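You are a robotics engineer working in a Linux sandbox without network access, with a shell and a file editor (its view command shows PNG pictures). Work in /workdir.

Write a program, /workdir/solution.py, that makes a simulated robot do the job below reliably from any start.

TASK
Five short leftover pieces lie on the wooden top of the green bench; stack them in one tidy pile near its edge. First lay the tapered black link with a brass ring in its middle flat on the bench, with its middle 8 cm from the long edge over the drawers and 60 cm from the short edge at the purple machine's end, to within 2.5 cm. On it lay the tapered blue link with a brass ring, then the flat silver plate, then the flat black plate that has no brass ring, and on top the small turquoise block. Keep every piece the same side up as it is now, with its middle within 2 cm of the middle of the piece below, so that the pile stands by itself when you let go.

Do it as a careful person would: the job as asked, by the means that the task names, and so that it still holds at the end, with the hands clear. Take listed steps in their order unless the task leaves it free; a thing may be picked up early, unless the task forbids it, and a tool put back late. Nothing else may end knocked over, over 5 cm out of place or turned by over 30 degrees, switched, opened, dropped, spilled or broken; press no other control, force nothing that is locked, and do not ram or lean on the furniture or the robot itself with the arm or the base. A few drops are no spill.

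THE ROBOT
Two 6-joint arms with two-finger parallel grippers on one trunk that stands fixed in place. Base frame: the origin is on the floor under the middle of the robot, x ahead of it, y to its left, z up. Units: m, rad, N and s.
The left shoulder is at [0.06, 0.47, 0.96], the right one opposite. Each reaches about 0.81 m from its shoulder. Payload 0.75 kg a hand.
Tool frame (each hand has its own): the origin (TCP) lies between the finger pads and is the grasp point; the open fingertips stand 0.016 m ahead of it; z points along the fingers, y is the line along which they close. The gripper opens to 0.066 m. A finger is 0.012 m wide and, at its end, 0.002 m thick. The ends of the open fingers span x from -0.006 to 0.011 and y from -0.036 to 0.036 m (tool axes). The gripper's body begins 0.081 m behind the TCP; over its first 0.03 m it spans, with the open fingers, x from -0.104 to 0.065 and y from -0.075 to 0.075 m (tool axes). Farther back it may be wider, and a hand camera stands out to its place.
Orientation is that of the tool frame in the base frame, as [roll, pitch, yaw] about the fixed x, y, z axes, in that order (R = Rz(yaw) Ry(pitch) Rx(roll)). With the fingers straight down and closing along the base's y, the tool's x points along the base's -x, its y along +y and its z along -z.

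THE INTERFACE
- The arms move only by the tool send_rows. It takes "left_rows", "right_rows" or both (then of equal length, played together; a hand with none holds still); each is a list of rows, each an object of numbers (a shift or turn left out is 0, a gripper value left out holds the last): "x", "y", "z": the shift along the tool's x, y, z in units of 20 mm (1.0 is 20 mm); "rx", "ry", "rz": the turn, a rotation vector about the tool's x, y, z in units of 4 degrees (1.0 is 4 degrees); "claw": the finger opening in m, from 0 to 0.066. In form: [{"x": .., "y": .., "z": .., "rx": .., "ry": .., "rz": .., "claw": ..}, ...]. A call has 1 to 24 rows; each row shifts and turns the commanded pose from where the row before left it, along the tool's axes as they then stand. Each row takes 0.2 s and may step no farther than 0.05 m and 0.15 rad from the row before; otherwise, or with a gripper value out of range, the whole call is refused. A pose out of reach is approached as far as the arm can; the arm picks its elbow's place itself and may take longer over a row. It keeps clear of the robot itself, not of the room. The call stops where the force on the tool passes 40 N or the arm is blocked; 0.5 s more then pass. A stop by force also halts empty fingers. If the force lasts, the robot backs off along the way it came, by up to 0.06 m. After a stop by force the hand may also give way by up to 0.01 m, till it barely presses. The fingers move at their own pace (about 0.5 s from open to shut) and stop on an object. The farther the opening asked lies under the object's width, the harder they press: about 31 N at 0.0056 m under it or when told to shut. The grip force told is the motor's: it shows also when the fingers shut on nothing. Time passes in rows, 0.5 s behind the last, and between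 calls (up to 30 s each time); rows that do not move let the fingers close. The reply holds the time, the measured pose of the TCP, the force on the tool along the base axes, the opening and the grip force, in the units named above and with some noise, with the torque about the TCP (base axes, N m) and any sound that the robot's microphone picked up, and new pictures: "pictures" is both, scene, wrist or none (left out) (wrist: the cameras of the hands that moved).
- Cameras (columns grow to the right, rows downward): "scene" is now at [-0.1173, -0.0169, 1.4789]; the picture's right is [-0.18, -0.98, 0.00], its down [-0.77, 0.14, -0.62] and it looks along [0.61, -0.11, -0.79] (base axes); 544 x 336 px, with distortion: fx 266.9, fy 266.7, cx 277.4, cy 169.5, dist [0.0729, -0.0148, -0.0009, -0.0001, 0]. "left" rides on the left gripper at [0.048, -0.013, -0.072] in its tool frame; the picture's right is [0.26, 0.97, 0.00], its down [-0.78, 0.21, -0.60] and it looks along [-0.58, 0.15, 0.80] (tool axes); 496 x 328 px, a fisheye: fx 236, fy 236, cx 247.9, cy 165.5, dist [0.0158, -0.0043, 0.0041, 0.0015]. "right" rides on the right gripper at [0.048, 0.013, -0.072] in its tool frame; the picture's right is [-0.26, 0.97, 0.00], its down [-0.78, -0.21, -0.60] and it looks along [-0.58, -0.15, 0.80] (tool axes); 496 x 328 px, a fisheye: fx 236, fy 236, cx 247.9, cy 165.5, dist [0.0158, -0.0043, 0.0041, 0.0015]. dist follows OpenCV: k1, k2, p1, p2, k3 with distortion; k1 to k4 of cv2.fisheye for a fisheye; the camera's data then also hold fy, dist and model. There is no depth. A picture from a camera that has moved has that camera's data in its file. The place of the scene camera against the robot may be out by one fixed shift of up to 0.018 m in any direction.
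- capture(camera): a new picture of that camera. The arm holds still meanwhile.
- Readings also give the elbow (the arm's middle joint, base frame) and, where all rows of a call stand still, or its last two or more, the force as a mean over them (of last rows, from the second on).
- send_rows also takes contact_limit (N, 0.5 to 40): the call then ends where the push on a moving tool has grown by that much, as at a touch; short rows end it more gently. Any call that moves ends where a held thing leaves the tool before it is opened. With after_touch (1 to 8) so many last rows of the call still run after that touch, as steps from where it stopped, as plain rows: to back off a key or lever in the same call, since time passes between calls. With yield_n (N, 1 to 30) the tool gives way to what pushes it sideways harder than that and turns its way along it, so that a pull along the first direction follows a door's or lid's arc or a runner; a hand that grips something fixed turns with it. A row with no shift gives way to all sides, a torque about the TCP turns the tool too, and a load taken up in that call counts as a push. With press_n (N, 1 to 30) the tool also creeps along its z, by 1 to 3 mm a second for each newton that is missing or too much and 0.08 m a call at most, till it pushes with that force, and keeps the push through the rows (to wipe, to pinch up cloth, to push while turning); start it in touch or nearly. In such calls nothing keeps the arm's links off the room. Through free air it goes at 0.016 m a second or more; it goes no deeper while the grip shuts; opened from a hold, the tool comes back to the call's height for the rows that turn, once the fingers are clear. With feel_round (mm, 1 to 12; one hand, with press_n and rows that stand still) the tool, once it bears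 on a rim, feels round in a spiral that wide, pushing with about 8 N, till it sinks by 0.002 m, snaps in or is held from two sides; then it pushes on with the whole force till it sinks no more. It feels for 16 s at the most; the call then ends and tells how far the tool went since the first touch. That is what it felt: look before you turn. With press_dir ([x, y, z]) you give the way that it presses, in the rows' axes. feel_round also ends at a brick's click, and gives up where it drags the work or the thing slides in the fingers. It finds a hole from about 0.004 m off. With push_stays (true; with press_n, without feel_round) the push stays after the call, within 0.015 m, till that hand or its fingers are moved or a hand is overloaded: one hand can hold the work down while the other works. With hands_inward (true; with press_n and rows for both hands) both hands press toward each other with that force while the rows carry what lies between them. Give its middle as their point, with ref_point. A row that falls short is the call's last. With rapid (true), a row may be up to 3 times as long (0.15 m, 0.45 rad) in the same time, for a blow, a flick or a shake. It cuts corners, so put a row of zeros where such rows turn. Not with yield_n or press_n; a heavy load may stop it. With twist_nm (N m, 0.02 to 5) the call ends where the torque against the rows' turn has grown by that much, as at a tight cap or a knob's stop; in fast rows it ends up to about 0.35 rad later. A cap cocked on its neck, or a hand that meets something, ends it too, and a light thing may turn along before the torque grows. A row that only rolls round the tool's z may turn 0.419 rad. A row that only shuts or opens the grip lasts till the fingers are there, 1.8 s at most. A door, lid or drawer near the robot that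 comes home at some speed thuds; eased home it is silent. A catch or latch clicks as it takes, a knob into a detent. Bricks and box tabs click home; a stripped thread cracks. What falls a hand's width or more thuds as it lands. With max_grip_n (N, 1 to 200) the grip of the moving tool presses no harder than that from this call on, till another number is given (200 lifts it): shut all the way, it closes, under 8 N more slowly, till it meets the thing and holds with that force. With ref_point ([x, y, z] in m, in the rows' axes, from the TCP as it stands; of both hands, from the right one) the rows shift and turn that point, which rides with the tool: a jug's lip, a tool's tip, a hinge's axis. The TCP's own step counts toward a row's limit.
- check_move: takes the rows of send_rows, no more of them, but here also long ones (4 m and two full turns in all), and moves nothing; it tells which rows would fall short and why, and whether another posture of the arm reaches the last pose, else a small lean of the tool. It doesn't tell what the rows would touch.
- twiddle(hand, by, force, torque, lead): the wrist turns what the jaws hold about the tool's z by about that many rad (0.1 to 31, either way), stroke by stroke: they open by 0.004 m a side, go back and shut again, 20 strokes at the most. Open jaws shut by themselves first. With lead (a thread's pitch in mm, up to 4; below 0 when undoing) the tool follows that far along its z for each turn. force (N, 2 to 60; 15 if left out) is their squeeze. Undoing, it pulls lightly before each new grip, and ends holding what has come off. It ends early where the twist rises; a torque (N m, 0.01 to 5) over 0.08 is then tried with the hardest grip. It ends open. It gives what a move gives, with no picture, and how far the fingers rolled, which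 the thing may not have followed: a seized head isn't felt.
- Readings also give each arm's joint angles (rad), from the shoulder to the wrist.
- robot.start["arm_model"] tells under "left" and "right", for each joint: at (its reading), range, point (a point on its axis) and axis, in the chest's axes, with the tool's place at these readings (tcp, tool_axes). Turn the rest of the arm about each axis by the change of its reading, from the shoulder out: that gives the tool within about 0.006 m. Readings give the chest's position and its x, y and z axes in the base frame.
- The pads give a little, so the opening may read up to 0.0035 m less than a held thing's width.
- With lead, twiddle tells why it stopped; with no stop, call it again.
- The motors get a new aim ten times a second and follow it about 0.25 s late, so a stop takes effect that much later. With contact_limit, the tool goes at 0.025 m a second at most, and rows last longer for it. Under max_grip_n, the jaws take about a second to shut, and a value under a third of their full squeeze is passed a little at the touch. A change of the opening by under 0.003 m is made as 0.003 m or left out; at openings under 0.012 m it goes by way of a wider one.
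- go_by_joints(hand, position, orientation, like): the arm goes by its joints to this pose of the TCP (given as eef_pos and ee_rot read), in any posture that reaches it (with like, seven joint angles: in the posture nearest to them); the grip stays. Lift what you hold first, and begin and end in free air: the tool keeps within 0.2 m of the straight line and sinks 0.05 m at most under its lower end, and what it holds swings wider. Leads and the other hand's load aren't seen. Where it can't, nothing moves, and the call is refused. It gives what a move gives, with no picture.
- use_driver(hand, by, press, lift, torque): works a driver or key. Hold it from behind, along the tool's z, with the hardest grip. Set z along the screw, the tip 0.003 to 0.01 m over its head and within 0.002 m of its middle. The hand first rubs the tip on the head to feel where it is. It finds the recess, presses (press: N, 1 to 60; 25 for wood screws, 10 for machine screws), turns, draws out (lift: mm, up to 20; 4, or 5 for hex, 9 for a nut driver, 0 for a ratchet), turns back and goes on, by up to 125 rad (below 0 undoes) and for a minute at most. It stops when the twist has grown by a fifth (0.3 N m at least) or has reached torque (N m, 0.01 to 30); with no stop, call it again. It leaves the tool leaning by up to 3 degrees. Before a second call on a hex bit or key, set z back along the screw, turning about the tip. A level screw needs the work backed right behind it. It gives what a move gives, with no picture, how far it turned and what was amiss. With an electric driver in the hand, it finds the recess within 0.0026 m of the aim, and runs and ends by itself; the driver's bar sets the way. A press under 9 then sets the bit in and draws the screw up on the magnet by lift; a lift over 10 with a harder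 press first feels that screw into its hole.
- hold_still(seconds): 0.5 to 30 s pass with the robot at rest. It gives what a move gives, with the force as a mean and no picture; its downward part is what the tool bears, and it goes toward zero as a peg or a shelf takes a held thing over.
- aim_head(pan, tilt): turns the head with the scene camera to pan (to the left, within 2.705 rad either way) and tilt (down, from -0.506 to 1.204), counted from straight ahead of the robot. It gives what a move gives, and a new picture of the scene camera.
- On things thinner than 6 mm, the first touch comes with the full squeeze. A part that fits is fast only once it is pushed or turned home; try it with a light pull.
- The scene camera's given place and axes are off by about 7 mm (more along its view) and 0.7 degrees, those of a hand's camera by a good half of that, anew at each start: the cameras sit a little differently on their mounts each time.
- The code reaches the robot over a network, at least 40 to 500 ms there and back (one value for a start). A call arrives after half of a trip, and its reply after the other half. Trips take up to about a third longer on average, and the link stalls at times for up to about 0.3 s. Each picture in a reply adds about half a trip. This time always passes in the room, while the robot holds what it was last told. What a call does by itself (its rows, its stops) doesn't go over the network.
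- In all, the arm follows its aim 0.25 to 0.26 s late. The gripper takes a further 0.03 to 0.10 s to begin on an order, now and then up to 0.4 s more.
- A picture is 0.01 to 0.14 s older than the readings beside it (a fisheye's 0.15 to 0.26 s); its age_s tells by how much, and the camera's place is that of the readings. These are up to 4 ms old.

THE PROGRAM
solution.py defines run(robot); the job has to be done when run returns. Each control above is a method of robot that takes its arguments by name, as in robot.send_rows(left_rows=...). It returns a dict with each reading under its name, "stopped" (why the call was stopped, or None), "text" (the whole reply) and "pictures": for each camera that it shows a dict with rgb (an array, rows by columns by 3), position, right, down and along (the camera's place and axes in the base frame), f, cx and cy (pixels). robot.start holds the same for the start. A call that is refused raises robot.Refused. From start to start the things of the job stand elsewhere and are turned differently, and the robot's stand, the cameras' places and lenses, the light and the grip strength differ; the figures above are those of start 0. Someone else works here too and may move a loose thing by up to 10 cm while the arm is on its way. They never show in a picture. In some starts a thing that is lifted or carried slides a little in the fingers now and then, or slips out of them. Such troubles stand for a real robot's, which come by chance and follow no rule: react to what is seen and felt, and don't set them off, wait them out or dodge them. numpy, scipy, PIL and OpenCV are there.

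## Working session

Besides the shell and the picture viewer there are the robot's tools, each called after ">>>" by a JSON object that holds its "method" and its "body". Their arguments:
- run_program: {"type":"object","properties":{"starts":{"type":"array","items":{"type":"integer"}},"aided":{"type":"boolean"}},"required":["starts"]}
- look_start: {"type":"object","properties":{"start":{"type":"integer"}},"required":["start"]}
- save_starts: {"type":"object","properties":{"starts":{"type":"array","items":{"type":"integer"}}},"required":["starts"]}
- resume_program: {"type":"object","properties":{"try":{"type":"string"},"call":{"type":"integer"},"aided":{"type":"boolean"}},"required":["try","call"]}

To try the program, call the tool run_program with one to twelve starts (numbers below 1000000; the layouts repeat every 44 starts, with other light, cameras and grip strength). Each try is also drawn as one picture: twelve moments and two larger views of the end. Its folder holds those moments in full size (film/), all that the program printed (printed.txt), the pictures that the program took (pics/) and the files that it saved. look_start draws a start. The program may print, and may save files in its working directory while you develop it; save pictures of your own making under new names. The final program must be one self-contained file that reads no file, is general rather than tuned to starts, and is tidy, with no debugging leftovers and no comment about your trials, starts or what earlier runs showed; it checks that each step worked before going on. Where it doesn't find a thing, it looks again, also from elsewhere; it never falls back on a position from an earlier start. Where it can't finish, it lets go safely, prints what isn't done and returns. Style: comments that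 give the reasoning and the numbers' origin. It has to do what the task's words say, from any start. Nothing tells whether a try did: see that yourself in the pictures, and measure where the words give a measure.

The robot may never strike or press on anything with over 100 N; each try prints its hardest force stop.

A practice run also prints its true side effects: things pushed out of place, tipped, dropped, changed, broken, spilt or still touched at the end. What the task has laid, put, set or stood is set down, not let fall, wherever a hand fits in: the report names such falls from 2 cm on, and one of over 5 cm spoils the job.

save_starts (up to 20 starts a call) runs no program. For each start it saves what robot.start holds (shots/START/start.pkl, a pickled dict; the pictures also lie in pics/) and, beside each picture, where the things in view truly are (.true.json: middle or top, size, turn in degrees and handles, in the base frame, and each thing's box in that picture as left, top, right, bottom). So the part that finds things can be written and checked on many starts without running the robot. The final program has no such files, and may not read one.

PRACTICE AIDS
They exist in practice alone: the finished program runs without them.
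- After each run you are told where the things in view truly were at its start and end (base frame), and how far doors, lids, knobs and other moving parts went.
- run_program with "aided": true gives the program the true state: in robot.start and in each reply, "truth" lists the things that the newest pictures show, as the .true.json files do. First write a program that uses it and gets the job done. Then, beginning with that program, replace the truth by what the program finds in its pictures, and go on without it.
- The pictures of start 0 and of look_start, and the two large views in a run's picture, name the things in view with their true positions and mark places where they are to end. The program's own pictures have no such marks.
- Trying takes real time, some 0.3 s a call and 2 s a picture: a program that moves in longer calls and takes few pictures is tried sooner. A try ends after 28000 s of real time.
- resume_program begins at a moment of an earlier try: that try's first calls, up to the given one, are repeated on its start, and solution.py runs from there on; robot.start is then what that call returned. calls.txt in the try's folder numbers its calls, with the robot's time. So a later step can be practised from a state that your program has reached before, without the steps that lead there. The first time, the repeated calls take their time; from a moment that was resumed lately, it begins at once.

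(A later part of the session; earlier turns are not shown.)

>>> {"method": "run_program", "body": {"starts": [20,21,22,23,24,25,26,27,28,29,30,31], "aided": false}}

```text
start 20: the program ran to its end; ended at 796 s after 366 calls; force stops 0; side effects: none; picture: runs/020_start20/film.png
truly, at the start (base frame, m): rocker link middle [0.394, 0.045, 0.908], turned 90.0 degrees; wheel bench middle [0.644, 0.3, 0.45], turned -90.0 degrees; rocker link middle [0.379, 0.261, 0.908], turned 90.0 degrees; brake adapter middle [0.42, -0.185, 0.905], turned 90.0 degrees; brake adapter middle [0.461, 0.458, 0.905], turned -180.0 degrees; hose block middle [0.487, 0.208, 0.91], turned 90.0 degrees; spoke threader crank middle [0.55, -0.453, 0.944], turned to 0.0 degrees (shut 0.0, open 360.0); thread rolling die middle [0.564, -0.354, 0.962], turned to 0.0 degrees (shut 0.0, open 360.0); spoke clamp jaw middle [0.522, -0.28, 0.965], slid to 0.0 (shut 0.0, open 0.034); spoke tension meter middle [0.472, 0.6, 0.91], turned -90.0 degrees; spoke clamp lever middle [0.59, -0.28, 1.002], turned to 0.0 degrees (shut 0.0, open 60.0); red spoke key middle [0.4, 0.8, 0.904], turned -70.0 degrees; rotor feeler middle [0.714, 0.175, 0.995], slid to 0.0 (shut 0.0, open 0.02)
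truly, at the end (base frame, m): rocker link middle [0.38, 0.102, 0.908], turned 90.0 degrees; wheel bench middle [0.644, 0.3, 0.45], turned -90.0 degrees; rocker link middle [0.382, 0.102, 0.924], turned 90.0 degrees; brake adapter middle [0.381, 0.104, 0.937], turned 90.0 degrees; brake adapter middle [0.381, 0.105, 0.947], turned 90.0 degrees; hose block middle [0.38, 0.107, 0.962], turned 91.0 degrees; red spoke key middle [0.4, 0.8, 0.904], turned -70.0 degrees; spoke tension meter middle [0.472, 0.6, 0.91], turned -90.0 degrees; rim feeler middle [0.588, 0.88, 1.09], slid to 0.0 (shut 0.0, open 0.02); spoke threader crank middle [0.55, -0.453, 0.944], turned to 0.0 degrees (shut 0.0, open 360.0)
truly, parts that move: spoke threader crank turns from 0 (shut) to 360 (open) degrees: 0 at the start, 0 to 0 on the way, 0 at the end; thread rolling die turns from 0 (shut) to 360 (open) degrees: 0 at the start, 0 to 0 on the way, 0 at the end; spoke clamp jaw slides from 0 (shut) to 34 (open) mm: 0 at the start, 0 to 0 on the way, 0 at the end; spoke clamp lever turns from 0 (shut) to 60 (open) degrees: 0 at the start, 0 to 0 on the way, 0 at the end; rotor feeler slides from 0 (shut) to 20 (open) mm: 0 at the start, 0 to 0 on the way, 0 at the end; rim feeler slides from 0 (shut) to 20 (open) mm: 0 at the start, 0 to 0 on the way, 0 at the end; gauge needle turns from 0 (shut) to 270 (open) degrees: 135 at the start, 135 to 135 on the way, 135 at the end; wheel bench upper right drawer slides from 0 (shut) to 380 (open) mm: 0 at the start, 0 to 0 on the way, 0 at the end
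Setback: stopped in row 6 (left hand): the held thing left the tool; the commanded pose is now the measured one
Setback: the blue link isn't where it was
Setback: stopped in row 5 (left hand): the held thing left the tool; the commanded pose is now the measured one
Setback: stopped in row 6 (left hand): the held thing left the tool; the commanded pose is now the measured one
Setback: stopped in row 8 (left hand): the held thing left the tool; the commanded pose is now the measured one
Setback: stopped in row 7 (left hand): the held thing left the tool; the commanded pose is now the measured one
The pile stands.

start 21: the program ran to its end; ended at 415 s after 223 calls; force stops 0; side effects: none; picture: runs/020_start21/film.png
truly, at the start (base frame, m): rocker link middle [0.383, 0.019, 0.908], turned 90.0 degrees; wheel bench middle [0.694, 0.25, 0.45], turned -90.0 degrees; rocker link middle [0.455, 0.23, 0.908], turned 90.0 degrees; brake adapter middle [0.412, -0.106, 0.905], turned 90.0 degrees; brake adapter middle [0.524, 0.389, 0.905], turned -180.0 degrees; hose block middle [0.547, 0.248, 0.91], turned 90.0 degrees; spoke tension meter middle [0.45, 0.624, 0.91], turned -90.0 degrees; spoke clamp jaw middle [0.572, -0.33, 0.965], slid to 0.0 (shut 0.0, open 0.034); gauge needle middle [0.772, 0.145, 1.07], turned to 135.0 degrees (shut 0.0, open 270.0)
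truly, at the end (base frame, m): rocker link middle [0.433, 0.049, 0.908], turned 90.0 degrees; wheel bench middle [0.694, 0.25, 0.45], turned -90.0 degrees; rocker link middle [0.433, 0.046, 0.924], turned 90.0 degrees; brake adapter middle [0.433, 0.049, 0.937], turned 90.0 degrees; brake adapter middle [0.433, 0.05, 0.947], turned -89.0 degrees; hose block middle [0.434, 0.048, 0.962], turned 90.0 degrees; spoke tension meter middle [0.45, 0.624, 0.91], turned -90.0 degrees; red spoke key middle [0.45, 0.75, 0.904], turned -70.0 degrees; rim feeler middle [0.638, 0.83, 1.09], slid to 0.0 (shut 0.0, open 0.02); gauge needle middle [0.647, 0.83, 1.167], turned to 135.0 degrees (shut 0.0, open 270.0)
truly, parts that move: spoke clamp jaw slides from 0 (shut) to 34 (open) mm: 0 at the start, 0 to 0 on the way, 0 at the end; gauge needle turns from 0 (shut) to 270 (open) degrees: 135 at the start, 135 to 135 on the way, 135 at the end; spoke threader crank turns from 0 (shut) to 360 (open) degrees: 0 at the start, 0 to 0 on the way, 0 at the end; rim feeler slides from 0 (shut) to 20 (open) mm: 0 at the start, 0 to 0 on the way, 0 at the end; rotor feeler slides from 0 (shut) to 20 (open) mm: 0 at the start, 0 to 0 on the way, 0 at the end; wheel bench upper right drawer slides from 0 (shut) to 380 (open) mm: 0 at the start, 0 to 0 on the way, 0 at the end; spoke clamp lever turns from 0 (shut) to 60 (open) degrees: 0 at the start, 0 to 0 on the way, 0 at the end; wheel bench lower right drawer slides from 0 (shut) to 380 (open) mm: 0 at the start, 0 to 0 on the way, 0 at the end
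The pile stands.

start 22: the program ran to its end; ended at 481 s after 238 calls; force stops 0; side effects: none; picture: runs/020_start22/film.png
truly, at the start (base frame, m): rocker link middle [0.437, 0.055, 0.908], turned 90.0 degrees; wheel bench middle [0.744, 0.3, 0.45], turned -90.0 degrees; rocker link middle [0.471, 0.222, 0.908], turned 90.0 degrees; brake adapter middle [0.419, -0.114, 0.905], turned 90.0 degrees; brake adapter middle [0.532, 0.436, 0.905], turned -180.0 degrees; hose block middle [0.573, 0.148, 0.91], turned 90.0 degrees; spoke clamp jaw middle [0.622, -0.28, 0.965], slid to 0.0 (shut 0.0, open 0.034)
truly, at the end (base frame, m): rocker link middle [0.484, 0.1, 0.908], turned 90.0 degrees; wheel bench middle [0.744, 0.3, 0.45], turned -90.0 degrees; rocker link middle [0.484, 0.097, 0.924], turned 90.0 degrees; brake adapter middle [0.487, 0.095, 0.937], turned 91.0 degrees; brake adapter middle [0.488, 0.095, 0.947], turned 91.0 degrees; hose block middle [0.491, 0.094, 0.962], turned 92.0 degrees; red spoke key middle [0.5, 0.8, 0.904], turned -70.0 degrees; spoke tension meter middle [0.528, 0.6, 0.91], turned -90.0 degrees
truly, parts that move: spoke clamp jaw slides from 0 (shut) to 34 (open) mm: 0 at the start, 0 to 0 on the way, 0 at the end; rotor feeler slides from 0 (shut) to 20 (open) mm: 0 at the start, 0 to 0 on the way, 0 at the end; wheel bench upper right drawer slides from 0 (shut) to 380 (open) mm: 0 at the start, 0 to 0 on the way, 0 at the end; spoke clamp lever turns from 0 (shut) to 60 (open) degrees: 0 at the start, 0 to 0 on the way, 0 at the end; wheel bench lower right drawer slides from 0 (shut) to 380 (open) mm: 0 at the start, 0 to 0 on the way, 0 at the end; rotor on the gauge turns from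 0 (shut) to 360 (open) degrees: 0 at the start, 0 to 0 on the way, 0 at the end; spoke threader crank turns from 0 (shut) to 360 (open) degrees: 0 at the start, 0 to 0 on the way, 0 at the end; wheel bench upper left drawer slides from 0 (shut) to 380 (open) mm: 0 at the start, 0 to 0 on the way, 0 at the end
Setback: stopped in row 6 (left hand): the held thing left the tool; the commanded pose is now the measured one
The pile stands.

start 23: the program ran to its end; ended at 436 s after 202 calls; force stops 0; side effects: none; picture: runs/020_start23/film.png
truly, at the start (base frame, m): rocker link middle [0.437, -0.035, 0.908], turned 90.0 degrees; wheel bench middle [0.644, 0.1, 0.45], turned -90.0 degrees; rocker link middle [0.334, 0.03, 0.908], turned 90.0 degrees; brake adapter middle [0.322, -0.32, 0.905], turned 90.0 degrees; brake adapter middle [0.448, 0.246, 0.905], turned -180.0 degrees; hose block middle [0.503, 0.036, 0.91], turned 90.0 degrees; spoke clamp jaw middle [0.522, -0.48, 0.965], slid to 0.0 (shut 0.0, open 0.034); spoke clamp lever middle [0.59, -0.48, 1.002], turned to 0.0 degrees (shut 0.0, open 60.0)
truly, at the end (base frame, m): rocker link middle [0.383, -0.096, 0.908], turned 90.0 degrees; wheel bench middle [0.644, 0.1, 0.45], turned -90.0 degrees; rocker link middle [0.382, -0.094, 0.924], turned 90.0 degrees; brake adapter middle [0.382, -0.093, 0.937], turned 90.0 degrees; brake adapter middle [0.384, -0.095, 0.947], turned 90.0 degrees; hose block middle [0.385, -0.097, 0.962], turned 90.0 degrees; red spoke key middle [0.4, 0.6, 0.904], turned -70.0 degrees; spoke tension meter middle [0.4, 0.479, 0.91], turned -90.0 degrees; rim feeler middle [0.588, 0.68, 1.09], slid to 0.0 (shut 0.0, open 0.02); spoke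 threader crank middle [0.55, -0.653, 0.944], turned to 0.0 degrees (shut 0.0, open 360.0); spoke clamp jaw middle [0.522, -0.48, 0.965], slid to 0.0 (shut 0.0, open 0.034); thread rolling die middle [0.564, -0.554, 0.962], turned to 0.0 degrees (shut 0.0, open 360.0); spoke clamp lever middle [0.59, -0.48, 1.002], turned to 0.0 degrees (shut 0.0, open 60.0)
truly, parts that move: spoke clamp jaw slides from 0 (shut) to 34 (open) mm: 0 at the start, 0 to 0 on the way, 0 at the end; spoke clamp lever turns from 0 (shut) to 60 (open) degrees: 0 at the start, 0 to 0 on the way, 0 at the end; spoke threader crank turns from 0 (shut) to 360 (open) degrees: 0 at the start, 0 to 0 on the way, 0 at the end; thread rolling die turns from 0 (shut) to 360 (open) degrees: 0 at the start, 0 to 0 on the way, 0 at the end; rim feeler slides from 0 (shut) to 20 (open) mm: 0 at the start, 0 to 0 on the way, 0 at the end; rotor feeler slides from 0 (shut) to 20 (open) mm: 0 at the start, 0 to 0 on the way, 0 at the end; rotor on the gauge turns from 0 (shut) to 360 (open) degrees: 0 at the start, 0 to 0 on the way, 0 at the end; wheel bench upper right drawer slides from 0 (shut) to 380 (open) mm: 0 at the start, 0 to 0 on the way, 0 at the end
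The pile stands.

start 24: the program ran to its end; ended at 396 s after 210 calls; force stops 0; side effects: none; picture: runs/020_start24/film.png
truly, at the start (base frame, m): rocker link middle [0.48, 0.087, 0.908], turned 90.0 degrees; wheel bench middle [0.694, 0.3, 0.45], turned -90.0 degrees; rocker link middle [0.44, 0.292, 0.908], turned 90.0 degrees; brake adapter middle [0.416, -0.106, 0.905], turned 90.0 degrees; brake adapter middle [0.456, 0.457, 0.905], turned -180.0 degrees; hose block middle [0.561, 0.09, 0.91], turned 90.0 degrees; spoke tension meter middle [0.45, 0.669, 0.91], turned -90.0 degrees; spoke clamp jaw middle [0.572, -0.28, 0.965], slid to 0.0 (shut 0.0, open 0.034); red spoke key middle [0.45, 0.8, 0.904], turned -70.0 degrees; spoke clamp lever middle [0.64, -0.28, 1.002], turned to 0.0 degrees (shut 0.0, open 60.0); rotor feeler middle [0.764, 0.175, 0.995], slid to 0.0 (shut 0.0, open 0.02)
truly, at the end (base frame, m): rocker link middle [0.434, 0.096, 0.908], turned 90.0 degrees; wheel bench middle [0.694, 0.3, 0.45], turned -90.0 degrees; rocker link middle [0.434, 0.094, 0.924], turned 90.0 degrees; brake adapter middle [0.433, 0.092, 0.937], turned 90.0 degrees; brake adapter middle [0.434, 0.092, 0.947], turned -90.0 degrees; hose block middle [0.437, 0.091, 0.962], turned 90.0 degrees; spoke tension meter middle [0.45, 0.669, 0.91], turned -90.0 degrees; red spoke key middle [0.45, 0.8, 0.904], turned -70.0 degrees; rim feeler middle [0.638, 0.88, 1.09], slid to 0.0 (shut 0.0, open 0.02)
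truly, parts that move: spoke clamp jaw slides from 0 (shut) to 34 (open) mm: 0 at the start, 0 to 0 on the way, 0 at the end; spoke clamp lever turns from 0 (shut) to 60 (open) degrees: 0 at the start, 0 to 0 on the way, 0 at the end; rotor feeler slides from 0 (shut) to 20 (open) mm: 0 at the start, 0 to 0 on the way, 0 at the end; rim feeler slides from 0 (shut) to 20 (open) mm: 0 at the start, 0 to 0 on the way, 0 at the end; rotor on the gauge turns from 0 (shut) to 360 (open) degrees: 0 at the start, 0 to 0 on the way, 0 at the end; wheel bench upper right drawer slides from 0 (shut) to 380 (open) mm: 0 at the start, 0 to 0 on the way, 0 at the end; wheel bench lower right drawer slides from 0 (shut) to 380 (open) mm: 0 at the start, 0 to 0 on the way, 0 at the end; wheel bench upper left drawer slides from 0 (shut) to 380 (open) mm: 0 at the start, 0 to 0 on the way, 0 at the end
The pile stands.

start 25: the program ran to its end; ended at 482 s after 232 calls; force stops 0; side effects: none; picture: runs/020_start25/film.png
truly, at the start (base frame, m): rocker link middle [0.393, -0.037, 0.908], turned 90.0 degrees; wheel bench middle [0.694, 0.2, 0.45], turned -90.0 degrees; rocker link middle [0.481, 0.149, 0.908], turned 90.0 degrees; brake adapter middle [0.491, -0.122, 0.905], turned 90.0 degrees; brake adapter middle [0.5, 0.255, 0.905], turned -180.0 degrees; hose block middle [0.622, 0.168, 0.91], turned 90.0 degrees; spoke clamp jaw middle [0.572, -0.38, 0.965], slid to 0.0 (shut 0.0, open 0.034)
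truly, at the end (base frame, m): rocker link middle [0.433, 0.002, 0.908], turned 91.0 degrees; wheel bench middle [0.694, 0.2, 0.45], turned -90.0 degrees; rocker link middle [0.434, 0.001, 0.924], turned 91.0 degrees; brake adapter middle [0.434, 0.003, 0.937], turned 91.0 degrees; brake adapter middle [0.431, 0.003, 0.947], turned -89.0 degrees; hose block middle [0.434, 0.0, 0.962], turned 91.0 degrees; red spoke key middle [0.45, 0.7, 0.904], turned -70.0 degrees; spoke tension meter middle [0.45, 0.573, 0.91], turned -90.0 degrees; rim feeler middle [0.638, 0.78, 1.09], slid to 0.0 (shut 0.0, open 0.02); spoke threader crank middle [0.6, -0.553, 0.944], turned to 0.0 degrees (shut 0.0, open 360.0)
truly, parts that move: spoke clamp jaw slides from 0 (shut) to 34 (open) mm: 0 at the start, 0 to 0 on the way, 0 at the end; spoke threader crank turns from 0 (shut) to 360 (open) degrees: 0 at the start, 0 to 0 on the way, 0 at the end; rim feeler slides from 0 (shut) to 20 (open) mm: 0 at the start, 0 to 0 on the way, 0 at the end; spoke clamp lever turns from 0 (shut) to 60 (open) degrees: 0 at the start, 0 to 0 on the way, 0 at the end; thread rolling die turns from 0 (shut) to 360 (open) degrees: 0 at the start, 0 to 0 on the way, 0 at the end; rotor feeler slides from 0 (shut) to 20 (open) mm: 0 at the start, 0 to 0 on the way, 0 at the end; wheel bench upper right drawer slides from 0 (shut) to 380 (open) mm: 0 at the start, 0 to 0 on the way, 0 at the end; wheel bench lower right drawer slides from 0 (shut) to 380 (open) mm: 0 at the start, 0 to 0 on the way, 0 at the end
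Setback: stopped in row 6 (left hand): the held thing left the tool; the commanded pose is now the measured one
The pile stands.

start 26: the program ran to its end; ended at 775 s after 399 calls; force stops 0; side effects: none; picture: runs/020_start26/film.png
truly, at the start (base frame, m): rocker link middle [0.416, 0.012, 0.908], turned 90.0 degrees; wheel bench middle [0.594, 0.25, 0.45], turned -90.0 degrees; rocker link middle [0.443, 0.266, 0.908], turned 90.0 degrees; brake adapter middle [0.37, -0.283, 0.905], turned 90.0 degrees; brake adapter middle [0.399, 0.392, 0.905], turned -180.0 degrees; hose block middle [0.613, 0.06, 0.91], turned 90.0 degrees; gauge needle middle [0.672, 0.145, 1.07], turned to 135.0 degrees (shut 0.0, open 270.0); spoke clamp jaw middle [0.472, -0.33, 0.965], slid to 0.0 (shut 0.0, open 0.034); rotor feeler middle [0.664, 0.125, 0.995], slid to 0.0 (shut 0.0, open 0.02); spoke tension meter middle [0.39, 0.55, 0.91], turned -90.0 degrees; spoke clamp lever middle [0.54, -0.33, 1.002], turned to 0.0 degrees (shut 0.0, open 60.0); thread rolling die middle [0.514, -0.404, 0.962], turned to 0.0 degrees (shut 0.0, open 360.0); wheel bench upper right drawer middle [0.491, -0.114, 0.714], slid to 0.0 (shut 0.0, open 0.38); rotor on the gauge middle [0.747, 0.067, 1.05], turned to 0.0 degrees (shut 0.0, open 360.0); rag middle [0.68, -0.147, 0.903], its own corners [[0.749, -0.217, 0.906], [0.751, -0.079, 0.905], [0.612, -0.076, 0.903], [0.61, -0.215, 0.904]], 100% lying open
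truly, at the end (base frame, m): rocker link middle [0.332, 0.053, 0.908], turned 90.0 degrees; wheel bench middle [0.594, 0.25, 0.45], turned -90.0 degrees; rocker link middle [0.332, 0.055, 0.924], turned 90.0 degrees; brake adapter middle [0.335, 0.057, 0.937], turned 90.0 degrees; brake adapter middle [0.335, 0.055, 0.947], turned -91.0 degrees; hose block middle [0.338, 0.06, 0.962], turned 89.0 degrees; red spoke key middle [0.35, 0.75, 0.904], turned -70.0 degrees; spoke tension meter middle [0.39, 0.55, 0.91], turned -90.0 degrees; rim feeler middle [0.538, 0.83, 1.09], slid to 0.0 (shut 0.0, open 0.02); spoke threader crank middle [0.5, -0.503, 0.944], turned to 0.0 degrees (shut 0.0, open 360.0); thread rolling die middle [0.514, -0.404, 0.962], turned to 0.0 degrees (shut 0.0, open 360.0)
truly, parts that move: gauge needle turns from 0 (shut) to 270 (open) degrees: 135 at the start, 135 to 135 on the way, 135 at the end; spoke clamp jaw slides from 0 (shut) to 34 (open) mm: 0 at the start, 0 to 0 on the way, 0 at the end; rotor feeler slides from 0 (shut) to 20 (open) mm: 0 at the start, 0 to 0 on the way, 0 at the end; spoke clamp lever turns from 0 (shut) to 60 (open) degrees: 0 at the start, 0 to 0 on the way, 0 at the end; thread rolling die turns from 0 (shut) to 360 (open) degrees: 0 at the start, 0 to 0 on the way, 0 at the end; wheel bench upper right drawer slides from 0 (shut) to 380 (open) mm: 0 at the start, 0 to 0 on the way, 0 at the end; rotor on the gauge turns from 0 (shut) to 360 (open) degrees: 0 at the start, 0 to 0 on the way, 0 at the end; rim feeler slides from 0 (shut) to 20 (open) mm: 0 at the start, 0 to 0 on the way, 0 at the end
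Setback: stopped in row 6 (left hand): the held thing left the tool; the commanded pose is now the measured one
Setback: stopped in row 6 (left hand): the held thing left the tool; the commanded pose is now the measured one
Setback: the blue link isn't where it was
Setback: stopped in row 6 (left hand): the held thing left the tool; the commanded pose is now the measured one
Setback: stopped in row 5 (left hand): the held thing left the tool; the commanded pose is now the measured one
The pile stands.

start 27: the program ran to its end; ended at 580 s after 292 calls; force stops 0; side effects: none; picture: runs/020_start27/film.png
truly, at the start (base frame, m): rocker link middle [0.426, 0.063, 0.908], turned 90.0 degrees; wheel bench middle [0.694, 0.3, 0.45], turned -90.0 degrees; rocker link middle [0.533, 0.181, 0.908], turned 90.0 degrees; brake adapter middle [0.525, -0.24, 0.905], turned 90.0 degrees; brake adapter middle [0.471, 0.325, 0.905], turned -180.0 degrees; hose block middle [0.589, 0.192, 0.91], turned 90.0 degrees; spoke clamp jaw middle [0.572, -0.28, 0.965], slid to 0.0 (shut 0.0, open 0.034); gauge needle middle [0.772, 0.195, 1.07], turned to 135.0 degrees (shut 0.0, open 270.0); spoke tension meter middle [0.512, 0.6, 0.91], turned -90.0 degrees; rotor feeler middle [0.764, 0.175, 0.995], slid to 0.0 (shut 0.0, open 0.02); spoke clamp lever middle [0.64, -0.28, 1.002], turned to 0.0 degrees (shut 0.0, open 60.0)
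truly, at the end (base frame, m): rocker link middle [0.435, 0.097, 0.908], turned 90.0 degrees; wheel bench middle [0.694, 0.3, 0.45], turned -90.0 degrees; rocker link middle [0.436, 0.096, 0.924], turned 90.0 degrees; brake adapter middle [0.439, 0.093, 0.937], turned 91.0 degrees; brake adapter middle [0.44, 0.092, 0.947], turned -89.0 degrees; hose block middle [0.44, 0.092, 0.962], turned 92.0 degrees; red spoke key middle [0.45, 0.8, 0.904], turned -70.0 degrees; spoke tension meter middle [0.512, 0.6, 0.91], turned -90.0 degrees; rim feeler middle [0.638, 0.88, 1.09], slid to 0.0 (shut 0.0, open 0.02)
truly, parts that move: spoke clamp jaw slides from 0 (shut) to 34 (open) mm: 0 at the start, 0 to 0 on the way, 0 at the end; gauge needle turns from 0 (shut) to 270 (open) degrees: 135 at the start, 135 to 135 on the way, 135 at the end; rotor feeler slides from 0 (shut) to 20 (open) mm: 0 at the start, 0 to 0 on the way, 0 at the end; spoke clamp lever turns from 0 (shut) to 60 (open) degrees: 0 at the start, 0 to 0 on the way, 0 at the end; spoke threader crank turns from 0 (shut) to 360 (open) degrees: 0 at the start, 0 to 0 on the way, 0 at the end; rim feeler slides from 0 (shut) to 20 (open) mm: 0 at the start, 0 to 0 on the way, 0 at the end; wheel bench upper right drawer slides from 0 (shut) to 380 (open) mm: 0 at the start, 0 to 0 on the way, 0 at the end; rotor on the gauge turns from 0 (shut) to 360 (open) degrees: 0 at the start, 0 to 0 on the way, 0 at the end
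Setback: stopped in row 1 (left hand): the held thing left the tool; the commanded pose is now the measured one
The pile stands.

start 28: the program ran to its end; ended at 490 s after 257 calls; force stops 0; side effects: none; picture: runs/020_start28/film.png
truly, at the start (base frame, m): rocker link middle [0.49, -0.067, 0.908], turned 90.0 degrees; wheel bench middle [0.744, 0.2, 0.45], turned -90.0 degrees; rocker link middle [0.426, 0.154, 0.908], turned 90.0 degrees; brake adapter middle [0.531, -0.241, 0.905], turned 90.0 degrees; brake adapter middle [0.569, 0.299, 0.905], turned -180.0 degrees; hose block middle [0.561, 0.066, 0.91], turned 90.0 degrees
truly, at the end (base frame, m): rocker link middle [0.483, 0.0, 0.908], turned 90.0 degrees; wheel bench middle [0.744, 0.2, 0.45], turned -90.0 degrees; rocker link middle [0.479, -0.005, 0.924], turned 89.0 degrees; brake adapter middle [0.479, -0.004, 0.937], turned 89.0 degrees; brake adapter middle [0.478, -0.007, 0.947], turned 89.0 degrees; hose block middle [0.477, -0.009, 0.962], turned 89.0 degrees; red spoke key middle [0.5, 0.7, 0.904], turned -70.0 degrees; spoke tension meter middle [0.5, 0.546, 0.91], turned -90.0 degrees
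truly, parts that move: spoke clamp jaw slides from 0 (shut) to 34 (open) mm: 0 at the start, 0 to 0 on the way, 0 at the end; spoke clamp lever turns from 0 (shut) to 60 (open) degrees: 0 at the start, 0 to 0 on the way, 0 at the end; thread rolling die turns from 0 (shut) to 360 (open) degrees: 0 at the start, 0 to 0 on the way, 0 at the end; wheel bench upper right drawer slides from 0 (shut) to 380 (open) mm: 0 at the start, 0 to 0 on the way, 0 at the end; rotor feeler slides from 0 (shut) to 20 (open) mm: 0 at the start, 0 to 0 on the way, 0 at the end; rotor on the gauge turns from 0 (shut) to 360 (open) degrees: 0 at the start, 0 to 0 on the way, 0 at the end; spoke threader crank turns from 0 (shut) to 360 (open) degrees: 0 at the start, 0 to 0 on the way, 0 at the end; wheel bench lower right drawer slides from 0 (shut) to 380 (open) mm: 0 at the start, 0 to 0 on the way, 0 at the end
Setback: the blue link isn't where it was
Setback: stopped in row 5 (left hand): the held thing left the tool; the commanded pose is now the measured one
The pile stands.

start 29: the program ran to its end; ended at 421 s after 213 calls; force stops 0; side effects: none; picture: runs/020_start29/film.png
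truly, at the start (base frame, m): rocker link middle [0.355, -0.132, 0.908], turned 90.0 degrees; wheel bench middle [0.594, 0.05, 0.45], turned -90.0 degrees; rocker link middle [0.325, 0.075, 0.908], turned 90.0 degrees; brake adapter middle [0.332, -0.396, 0.905], turned 90.0 degrees; brake adapter middle [0.411, 0.228, 0.905], turned -180.0 degrees; hose block middle [0.538, -0.135, 0.91], turned 90.0 degrees; spoke clamp jaw middle [0.472, -0.53, 0.965], slid to 0.0 (shut 0.0, open 0.034); rotor feeler middle [0.664, -0.075, 0.995], slid to 0.0 (shut 0.0, open 0.02); gauge needle middle [0.672, -0.055, 1.07], turned to 135.0 degrees (shut 0.0, open 270.0); spoke clamp lever middle [0.54, -0.53, 1.002], turned to 0.0 degrees (shut 0.0, open 60.0); rag middle [0.68, -0.347, 0.903], its own corners [[0.749, -0.417, 0.906], [0.751, -0.279, 0.905], [0.612, -0.276, 0.903], [0.61, -0.415, 0.904]], 100% lying open; spoke tension meter middle [0.35, 0.389, 0.91], turned -90.0 degrees; wheel bench upper right drawer middle [0.491, -0.314, 0.714], slid to 0.0 (shut 0.0, open 0.38); rotor on the gauge middle [0.747, -0.133, 1.05], turned to 0.0 degrees (shut 0.0, open 360.0); thread rolling die middle [0.514, -0.604, 0.962], turned to 0.0 degrees (shut 0.0, open 360.0)
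truly, at the end (base frame, m): rocker link middle [0.333, -0.148, 0.908], turned 90.0 degrees; wheel bench middle [0.594, 0.05, 0.45], turned -90.0 degrees; rocker link middle [0.335, -0.146, 0.924], turned 89.0 degrees; brake adapter middle [0.335, -0.145, 0.937], turned 89.0 degrees; brake adapter middle [0.339, -0.145, 0.947], turned 89.0 degrees; hose block middle [0.34, -0.144, 0.962], turned 89.0 degrees; red spoke key middle [0.35, 0.55, 0.904], turned -70.0 degrees; spoke threader crank middle [0.5, -0.703, 0.944], turned to 0.0 degrees (shut 0.0, open 360.0); spoke clamp jaw middle [0.472, -0.53, 0.965], slid to 0.0 (shut 0.0, open 0.034); thread rolling die middle [0.514, -0.604, 0.962], turned to 0.0 degrees (shut 0.0, open 360.0); spoke clamp lever middle [0.54, -0.53, 1.002], turned to 0.0 degrees (shut 0.0, open 60.0); spoke tension meter middle [0.35, 0.389, 0.91], turned -90.0 degrees
truly, parts that move: spoke clamp jaw slides from 0 (shut) to 34 (open) mm: 0 at the start, 0 to 0 on the way, 0 at the end; rotor feeler slides from 0 (shut) to 20 (open) mm: 0 at the start, 0 to 0 on the way, 0 at the end; gauge needle turns from 0 (shut) to 270 (open) degrees: 135 at the start, 135 to 135 on the way, 135 at the end; spoke clamp lever turns from 0 (shut) to 60 (open) degrees: 0 at the start, 0 to 0 on the way, 0 at the end; wheel bench upper right drawer slides from 0 (shut) to 380 (open) mm: 0 at the start, 0 to 0 on the way, 0 at the end; rotor on the gauge turns from 0 (shut) to 360 (open) degrees: 0 at the start, 0 to 0 on the way, 0 at the end; thread rolling die turns from 0 (shut) to 360 (open) degrees: 0 at the start, 0 to 0 on the way, 0 at the end; spoke threader crank turns from 0 (shut) to 360 (open) degrees: 0 at the start, 0 to 0 on the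 way, 0 at the end
Setback: the black link isn't where it was
The pile stands.

start 30: the program ran to its end; ended at 525 s after 263 calls; force stops 0; side effects: none; picture: runs/020_start30/film.png
truly, at the start (base frame, m): rocker link middle [0.453, -0.058, 0.908], turned 90.0 degrees; wheel bench middle [0.594, 0.15, 0.45], turned -90.0 degrees; rocker link middle [0.349, 0.074, 0.908], turned 90.0 degrees; brake adapter middle [0.416, -0.206, 0.905], turned 90.0 degrees; brake adapter middle [0.518, 0.228, 0.905], turned -180.0 degrees; hose block middle [0.45, 0.056, 0.91], turned 90.0 degrees; spoke clamp jaw middle [0.472, -0.43, 0.965], slid to 0.0 (shut 0.0, open 0.034); spoke tension meter middle [0.425, 0.45, 0.91], turned -90.0 degrees; gauge needle middle [0.672, 0.045, 1.07], turned to 135.0 degrees (shut 0.0, open 270.0); rotor feeler middle [0.664, 0.025, 0.995], slid to 0.0 (shut 0.0, open 0.02); wheel bench upper right drawer middle [0.491, -0.214, 0.714], slid to 0.0 (shut 0.0, open 0.38)
truly, at the end (base frame, m): rocker link middle [0.332, -0.047, 0.908], turned 90.0 degrees; wheel bench middle [0.594, 0.15, 0.45], turned -90.0 degrees; rocker link middle [0.331, -0.05, 0.924], turned 90.0 degrees; brake adapter middle [0.33, -0.049, 0.937], turned 90.0 degrees; brake adapter middle [0.33, -0.049, 0.947], turned 90.0 degrees; hose block middle [0.33, -0.051, 0.962], turned 90.0 degrees; red spoke key middle [0.35, 0.65, 0.904], turned -70.0 degrees; rim feeler middle [0.538, 0.73, 1.09], slid to 0.0 (shut 0.0, open 0.02); spoke threader crank middle [0.5, -0.603, 0.944], turned to 0.0 degrees (shut 0.0, open 360.0); spoke tension meter middle [0.425, 0.45, 0.91], turned -90.0 degrees; thread rolling die middle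 [0.514, -0.504, 0.962], turned to 0.0 degrees (shut 0.0, open 360.0); spoke clamp jaw middle [0.472, -0.43, 0.965], slid to 0.0 (shut 0.0, open 0.034); spoke clamp lever middle [0.54, -0.43, 1.002], turned to 0.0 degrees (shut 0.0, open 60.0)
truly, parts that move: spoke clamp jaw slides from 0 (shut) to 34 (open) mm: 0 at the start, 0 to 0 on the way, 0 at the end; gauge needle turns from 0 (shut) to 270 (open) degrees: 135 at the start, 135 to 135 on the way, 135 at the end; rotor feeler slides from 0 (shut) to 20 (open) mm: 0 at the start, 0 to 0 on the way, 0 at the end; wheel bench upper right drawer slides from 0 (shut) to 380 (open) mm: 0 at the start, 0 to 0 on the way, 0 at the end; thread rolling die turns from 0 (shut) to 360 (open) degrees: 0 at the start, 0 to 0 on the way, 0 at the end; spoke threader crank turns from 0 (shut) to 360 (open) degrees: 0 at the start, 0 to 0 on the way, 0 at the end; spoke clamp lever turns from 0 (shut) to 60 (open) degrees: 0 at the start, 0 to 0 on the way, 0 at the end; rim feeler slides from 0 (shut) to 20 (open) mm: 0 at the start, 0 to 0 on the way, 0 at the end
Setback: stopped in row 5 (right hand): the held thing left the tool; the commanded pose is now the measured one
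The pile stands.

start 31: the program ran to its end; ended at 443 s after 220 calls; force stops 0; side effects: none; picture: runs/020_start31/film.png
truly, at the start (base frame, m): rocker link middle [0.462, -0.035, 0.908], turned 90.0 degrees; wheel bench middle [0.694, 0.25, 0.45], turned -90.0 degrees; rocker link middle [0.469, 0.175, 0.908], turned 90.0 degrees; brake adapter middle [0.516, -0.152, 0.905], turned 90.0 degrees; brake adapter middle [0.492, 0.316, 0.905], turned -180.0 degrees; hose block middle [0.581, 0.103, 0.91], turned 90.0 degrees; spoke clamp jaw middle [0.572, -0.33, 0.965], slid to 0.0 (shut 0.0, open 0.034)
truly, at the end (base frame, m): rocker link middle [0.427, 0.052, 0.908], turned 91.0 degrees; wheel bench middle [0.694, 0.25, 0.45], turned -90.0 degrees; rocker link middle [0.428, 0.049, 0.924], turned 91.0 degrees; brake adapter middle [0.434, 0.054, 0.937], turned 90.0 degrees; brake adapter middle [0.434, 0.056, 0.947], turned -90.0 degrees; hose block middle [0.435, 0.055, 0.962], turned 90.0 degrees; red spoke key middle [0.45, 0.75, 0.904], turned -70.0 degrees; spoke tension meter middle [0.45, 0.581, 0.91], turned -90.0 degrees; rim feeler middle [0.638, 0.83, 1.09], slid to 0.0 (shut 0.0, open 0.02)
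truly, parts that move: spoke clamp jaw slides from 0 (shut) to 34 (open) mm: 0 at the start, 0 to 0 on the way, 0 at the end; rim feeler slides from 0 (shut) to 20 (open) mm: 0 at the start, 0 to 0 on the way, 0 at the end; spoke threader crank turns from 0 (shut) to 360 (open) degrees: 0 at the start, 0 to 0 on the way, 0 at the end; spoke clamp lever turns from 0 (shut) to 60 (open) degrees: 0 at the start, 0 to 0 on the way, 0 at the end; thread rolling die turns from 0 (shut) to 360 (open) degrees: 0 at the start, 0 to 0 on the way, 0 at the end; wheel bench upper right drawer slides from 0 (shut) to 380 (open) mm: 0 at the start, 0 to 0 on the way, 0 at the end; rotor feeler slides from 0 (shut) to 20 (open) mm: 0 at the start, 0 to 0 on the way, 0 at the end; rotor on the gauge turns from 0 (shut) to 360 (open) degrees: 0 at the start, 0 to 0 on the way, 0 at the end
Setback: the silver plate isn't where it was
The pile stands.
```

```bash
cd /workdir && ls runs/020_start20 && cat > /tmp/chk.py <<'E'
import numpy as np
D={20:([.644,.3],[[.38,.102],[.382,.102],[.381,.104],[.381,.105],[.38,.107]]),
21:([.694,.25],[[.433,.049],[.433,.046],[.433,.049],[.433,.05],[.434,.048]]),
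22:([.744,.3],[[.484,.1],[.484,.097],[.487,.095],[.488,.095],[.491,.094]]),
23:([.644,.1],[[.383,-.096],[.382,-.094],[.382,-.093],[.384,-.095],[.385,-.097]]),
24:([.694,.3],[[.434,.096],[.434,.094],[.433,.092],[.434,.092],[.437,.091]]),
25:([.694,.2],[[.433,.002],[.434,.001],[.434,.003],[.431,.003],[.434,0]]),
26:([.594,.25],[[.332,.053],[.332,.055],[.335,.057],[.335,.055],[.338,.06]]),
27:([.694,.3],[[.435,.097],[.436,.096],[.439,.093],[.44,.092],[.44,.092]]),
28:([.744,.2],[[.483,0],[.479,-.005],[.479,-.004],[.478,-.007],[.477,-.009]]),
29:([.594,.05],[[.333,-.148],[.335,-.146],[.335,-.145],[.339,-.145],[.34,-.144]]),
30:([.594,.15],[[.332,-.047],[.331,-.05],[.33,-.049],[.33,-.049],[.33,-.051]]),
31:([.694,.25],[[.427,.052],[.428,.049],[.434,.054],[.434,.056],[.435,.055]])}
for s,(b,p) in D.items():
    p=np.array([np.array(b)-[.264,.2]]+p)
    print(s,(np.linalg.norm(np.diff(p,axis=0),axis=1)*1e3).round(1))
E
python /tmp/chk.py; for s in 20 22 25 26 27 28 30; do echo $s; grep -c "left the tool" runs/020_start$s/printed.txt; done
```

```text
calls.txt
film
film.png
pics
printed.txt
solution.py
20 [2.  2.  2.2 1.  2.2]
21 [3.2 3.  3.  1.  2.2]
22 [4.  3.  3.6 1.  3.2]
23 [5.  2.2 1.  2.8 2.2]
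24 [5.7 2.  2.2 1.  3.2]
25 [3.6 1.4 2.  3.  4.2]
26 [3.6 2.  3.6 2.  5.8]
27 [5.8 1.4 4.2 1.4 0. ]
28 [3.  6.4 1.  3.2 2.2]
29 [3.6 2.8 1.  4.  1.4]
30 [3.6 3.2 1.4 0.  2. ]
31 [3.6 3.2 7.8 2.  1.4]
20
5
22
1
25
1
26
4
27
1
28
1
30
1
```

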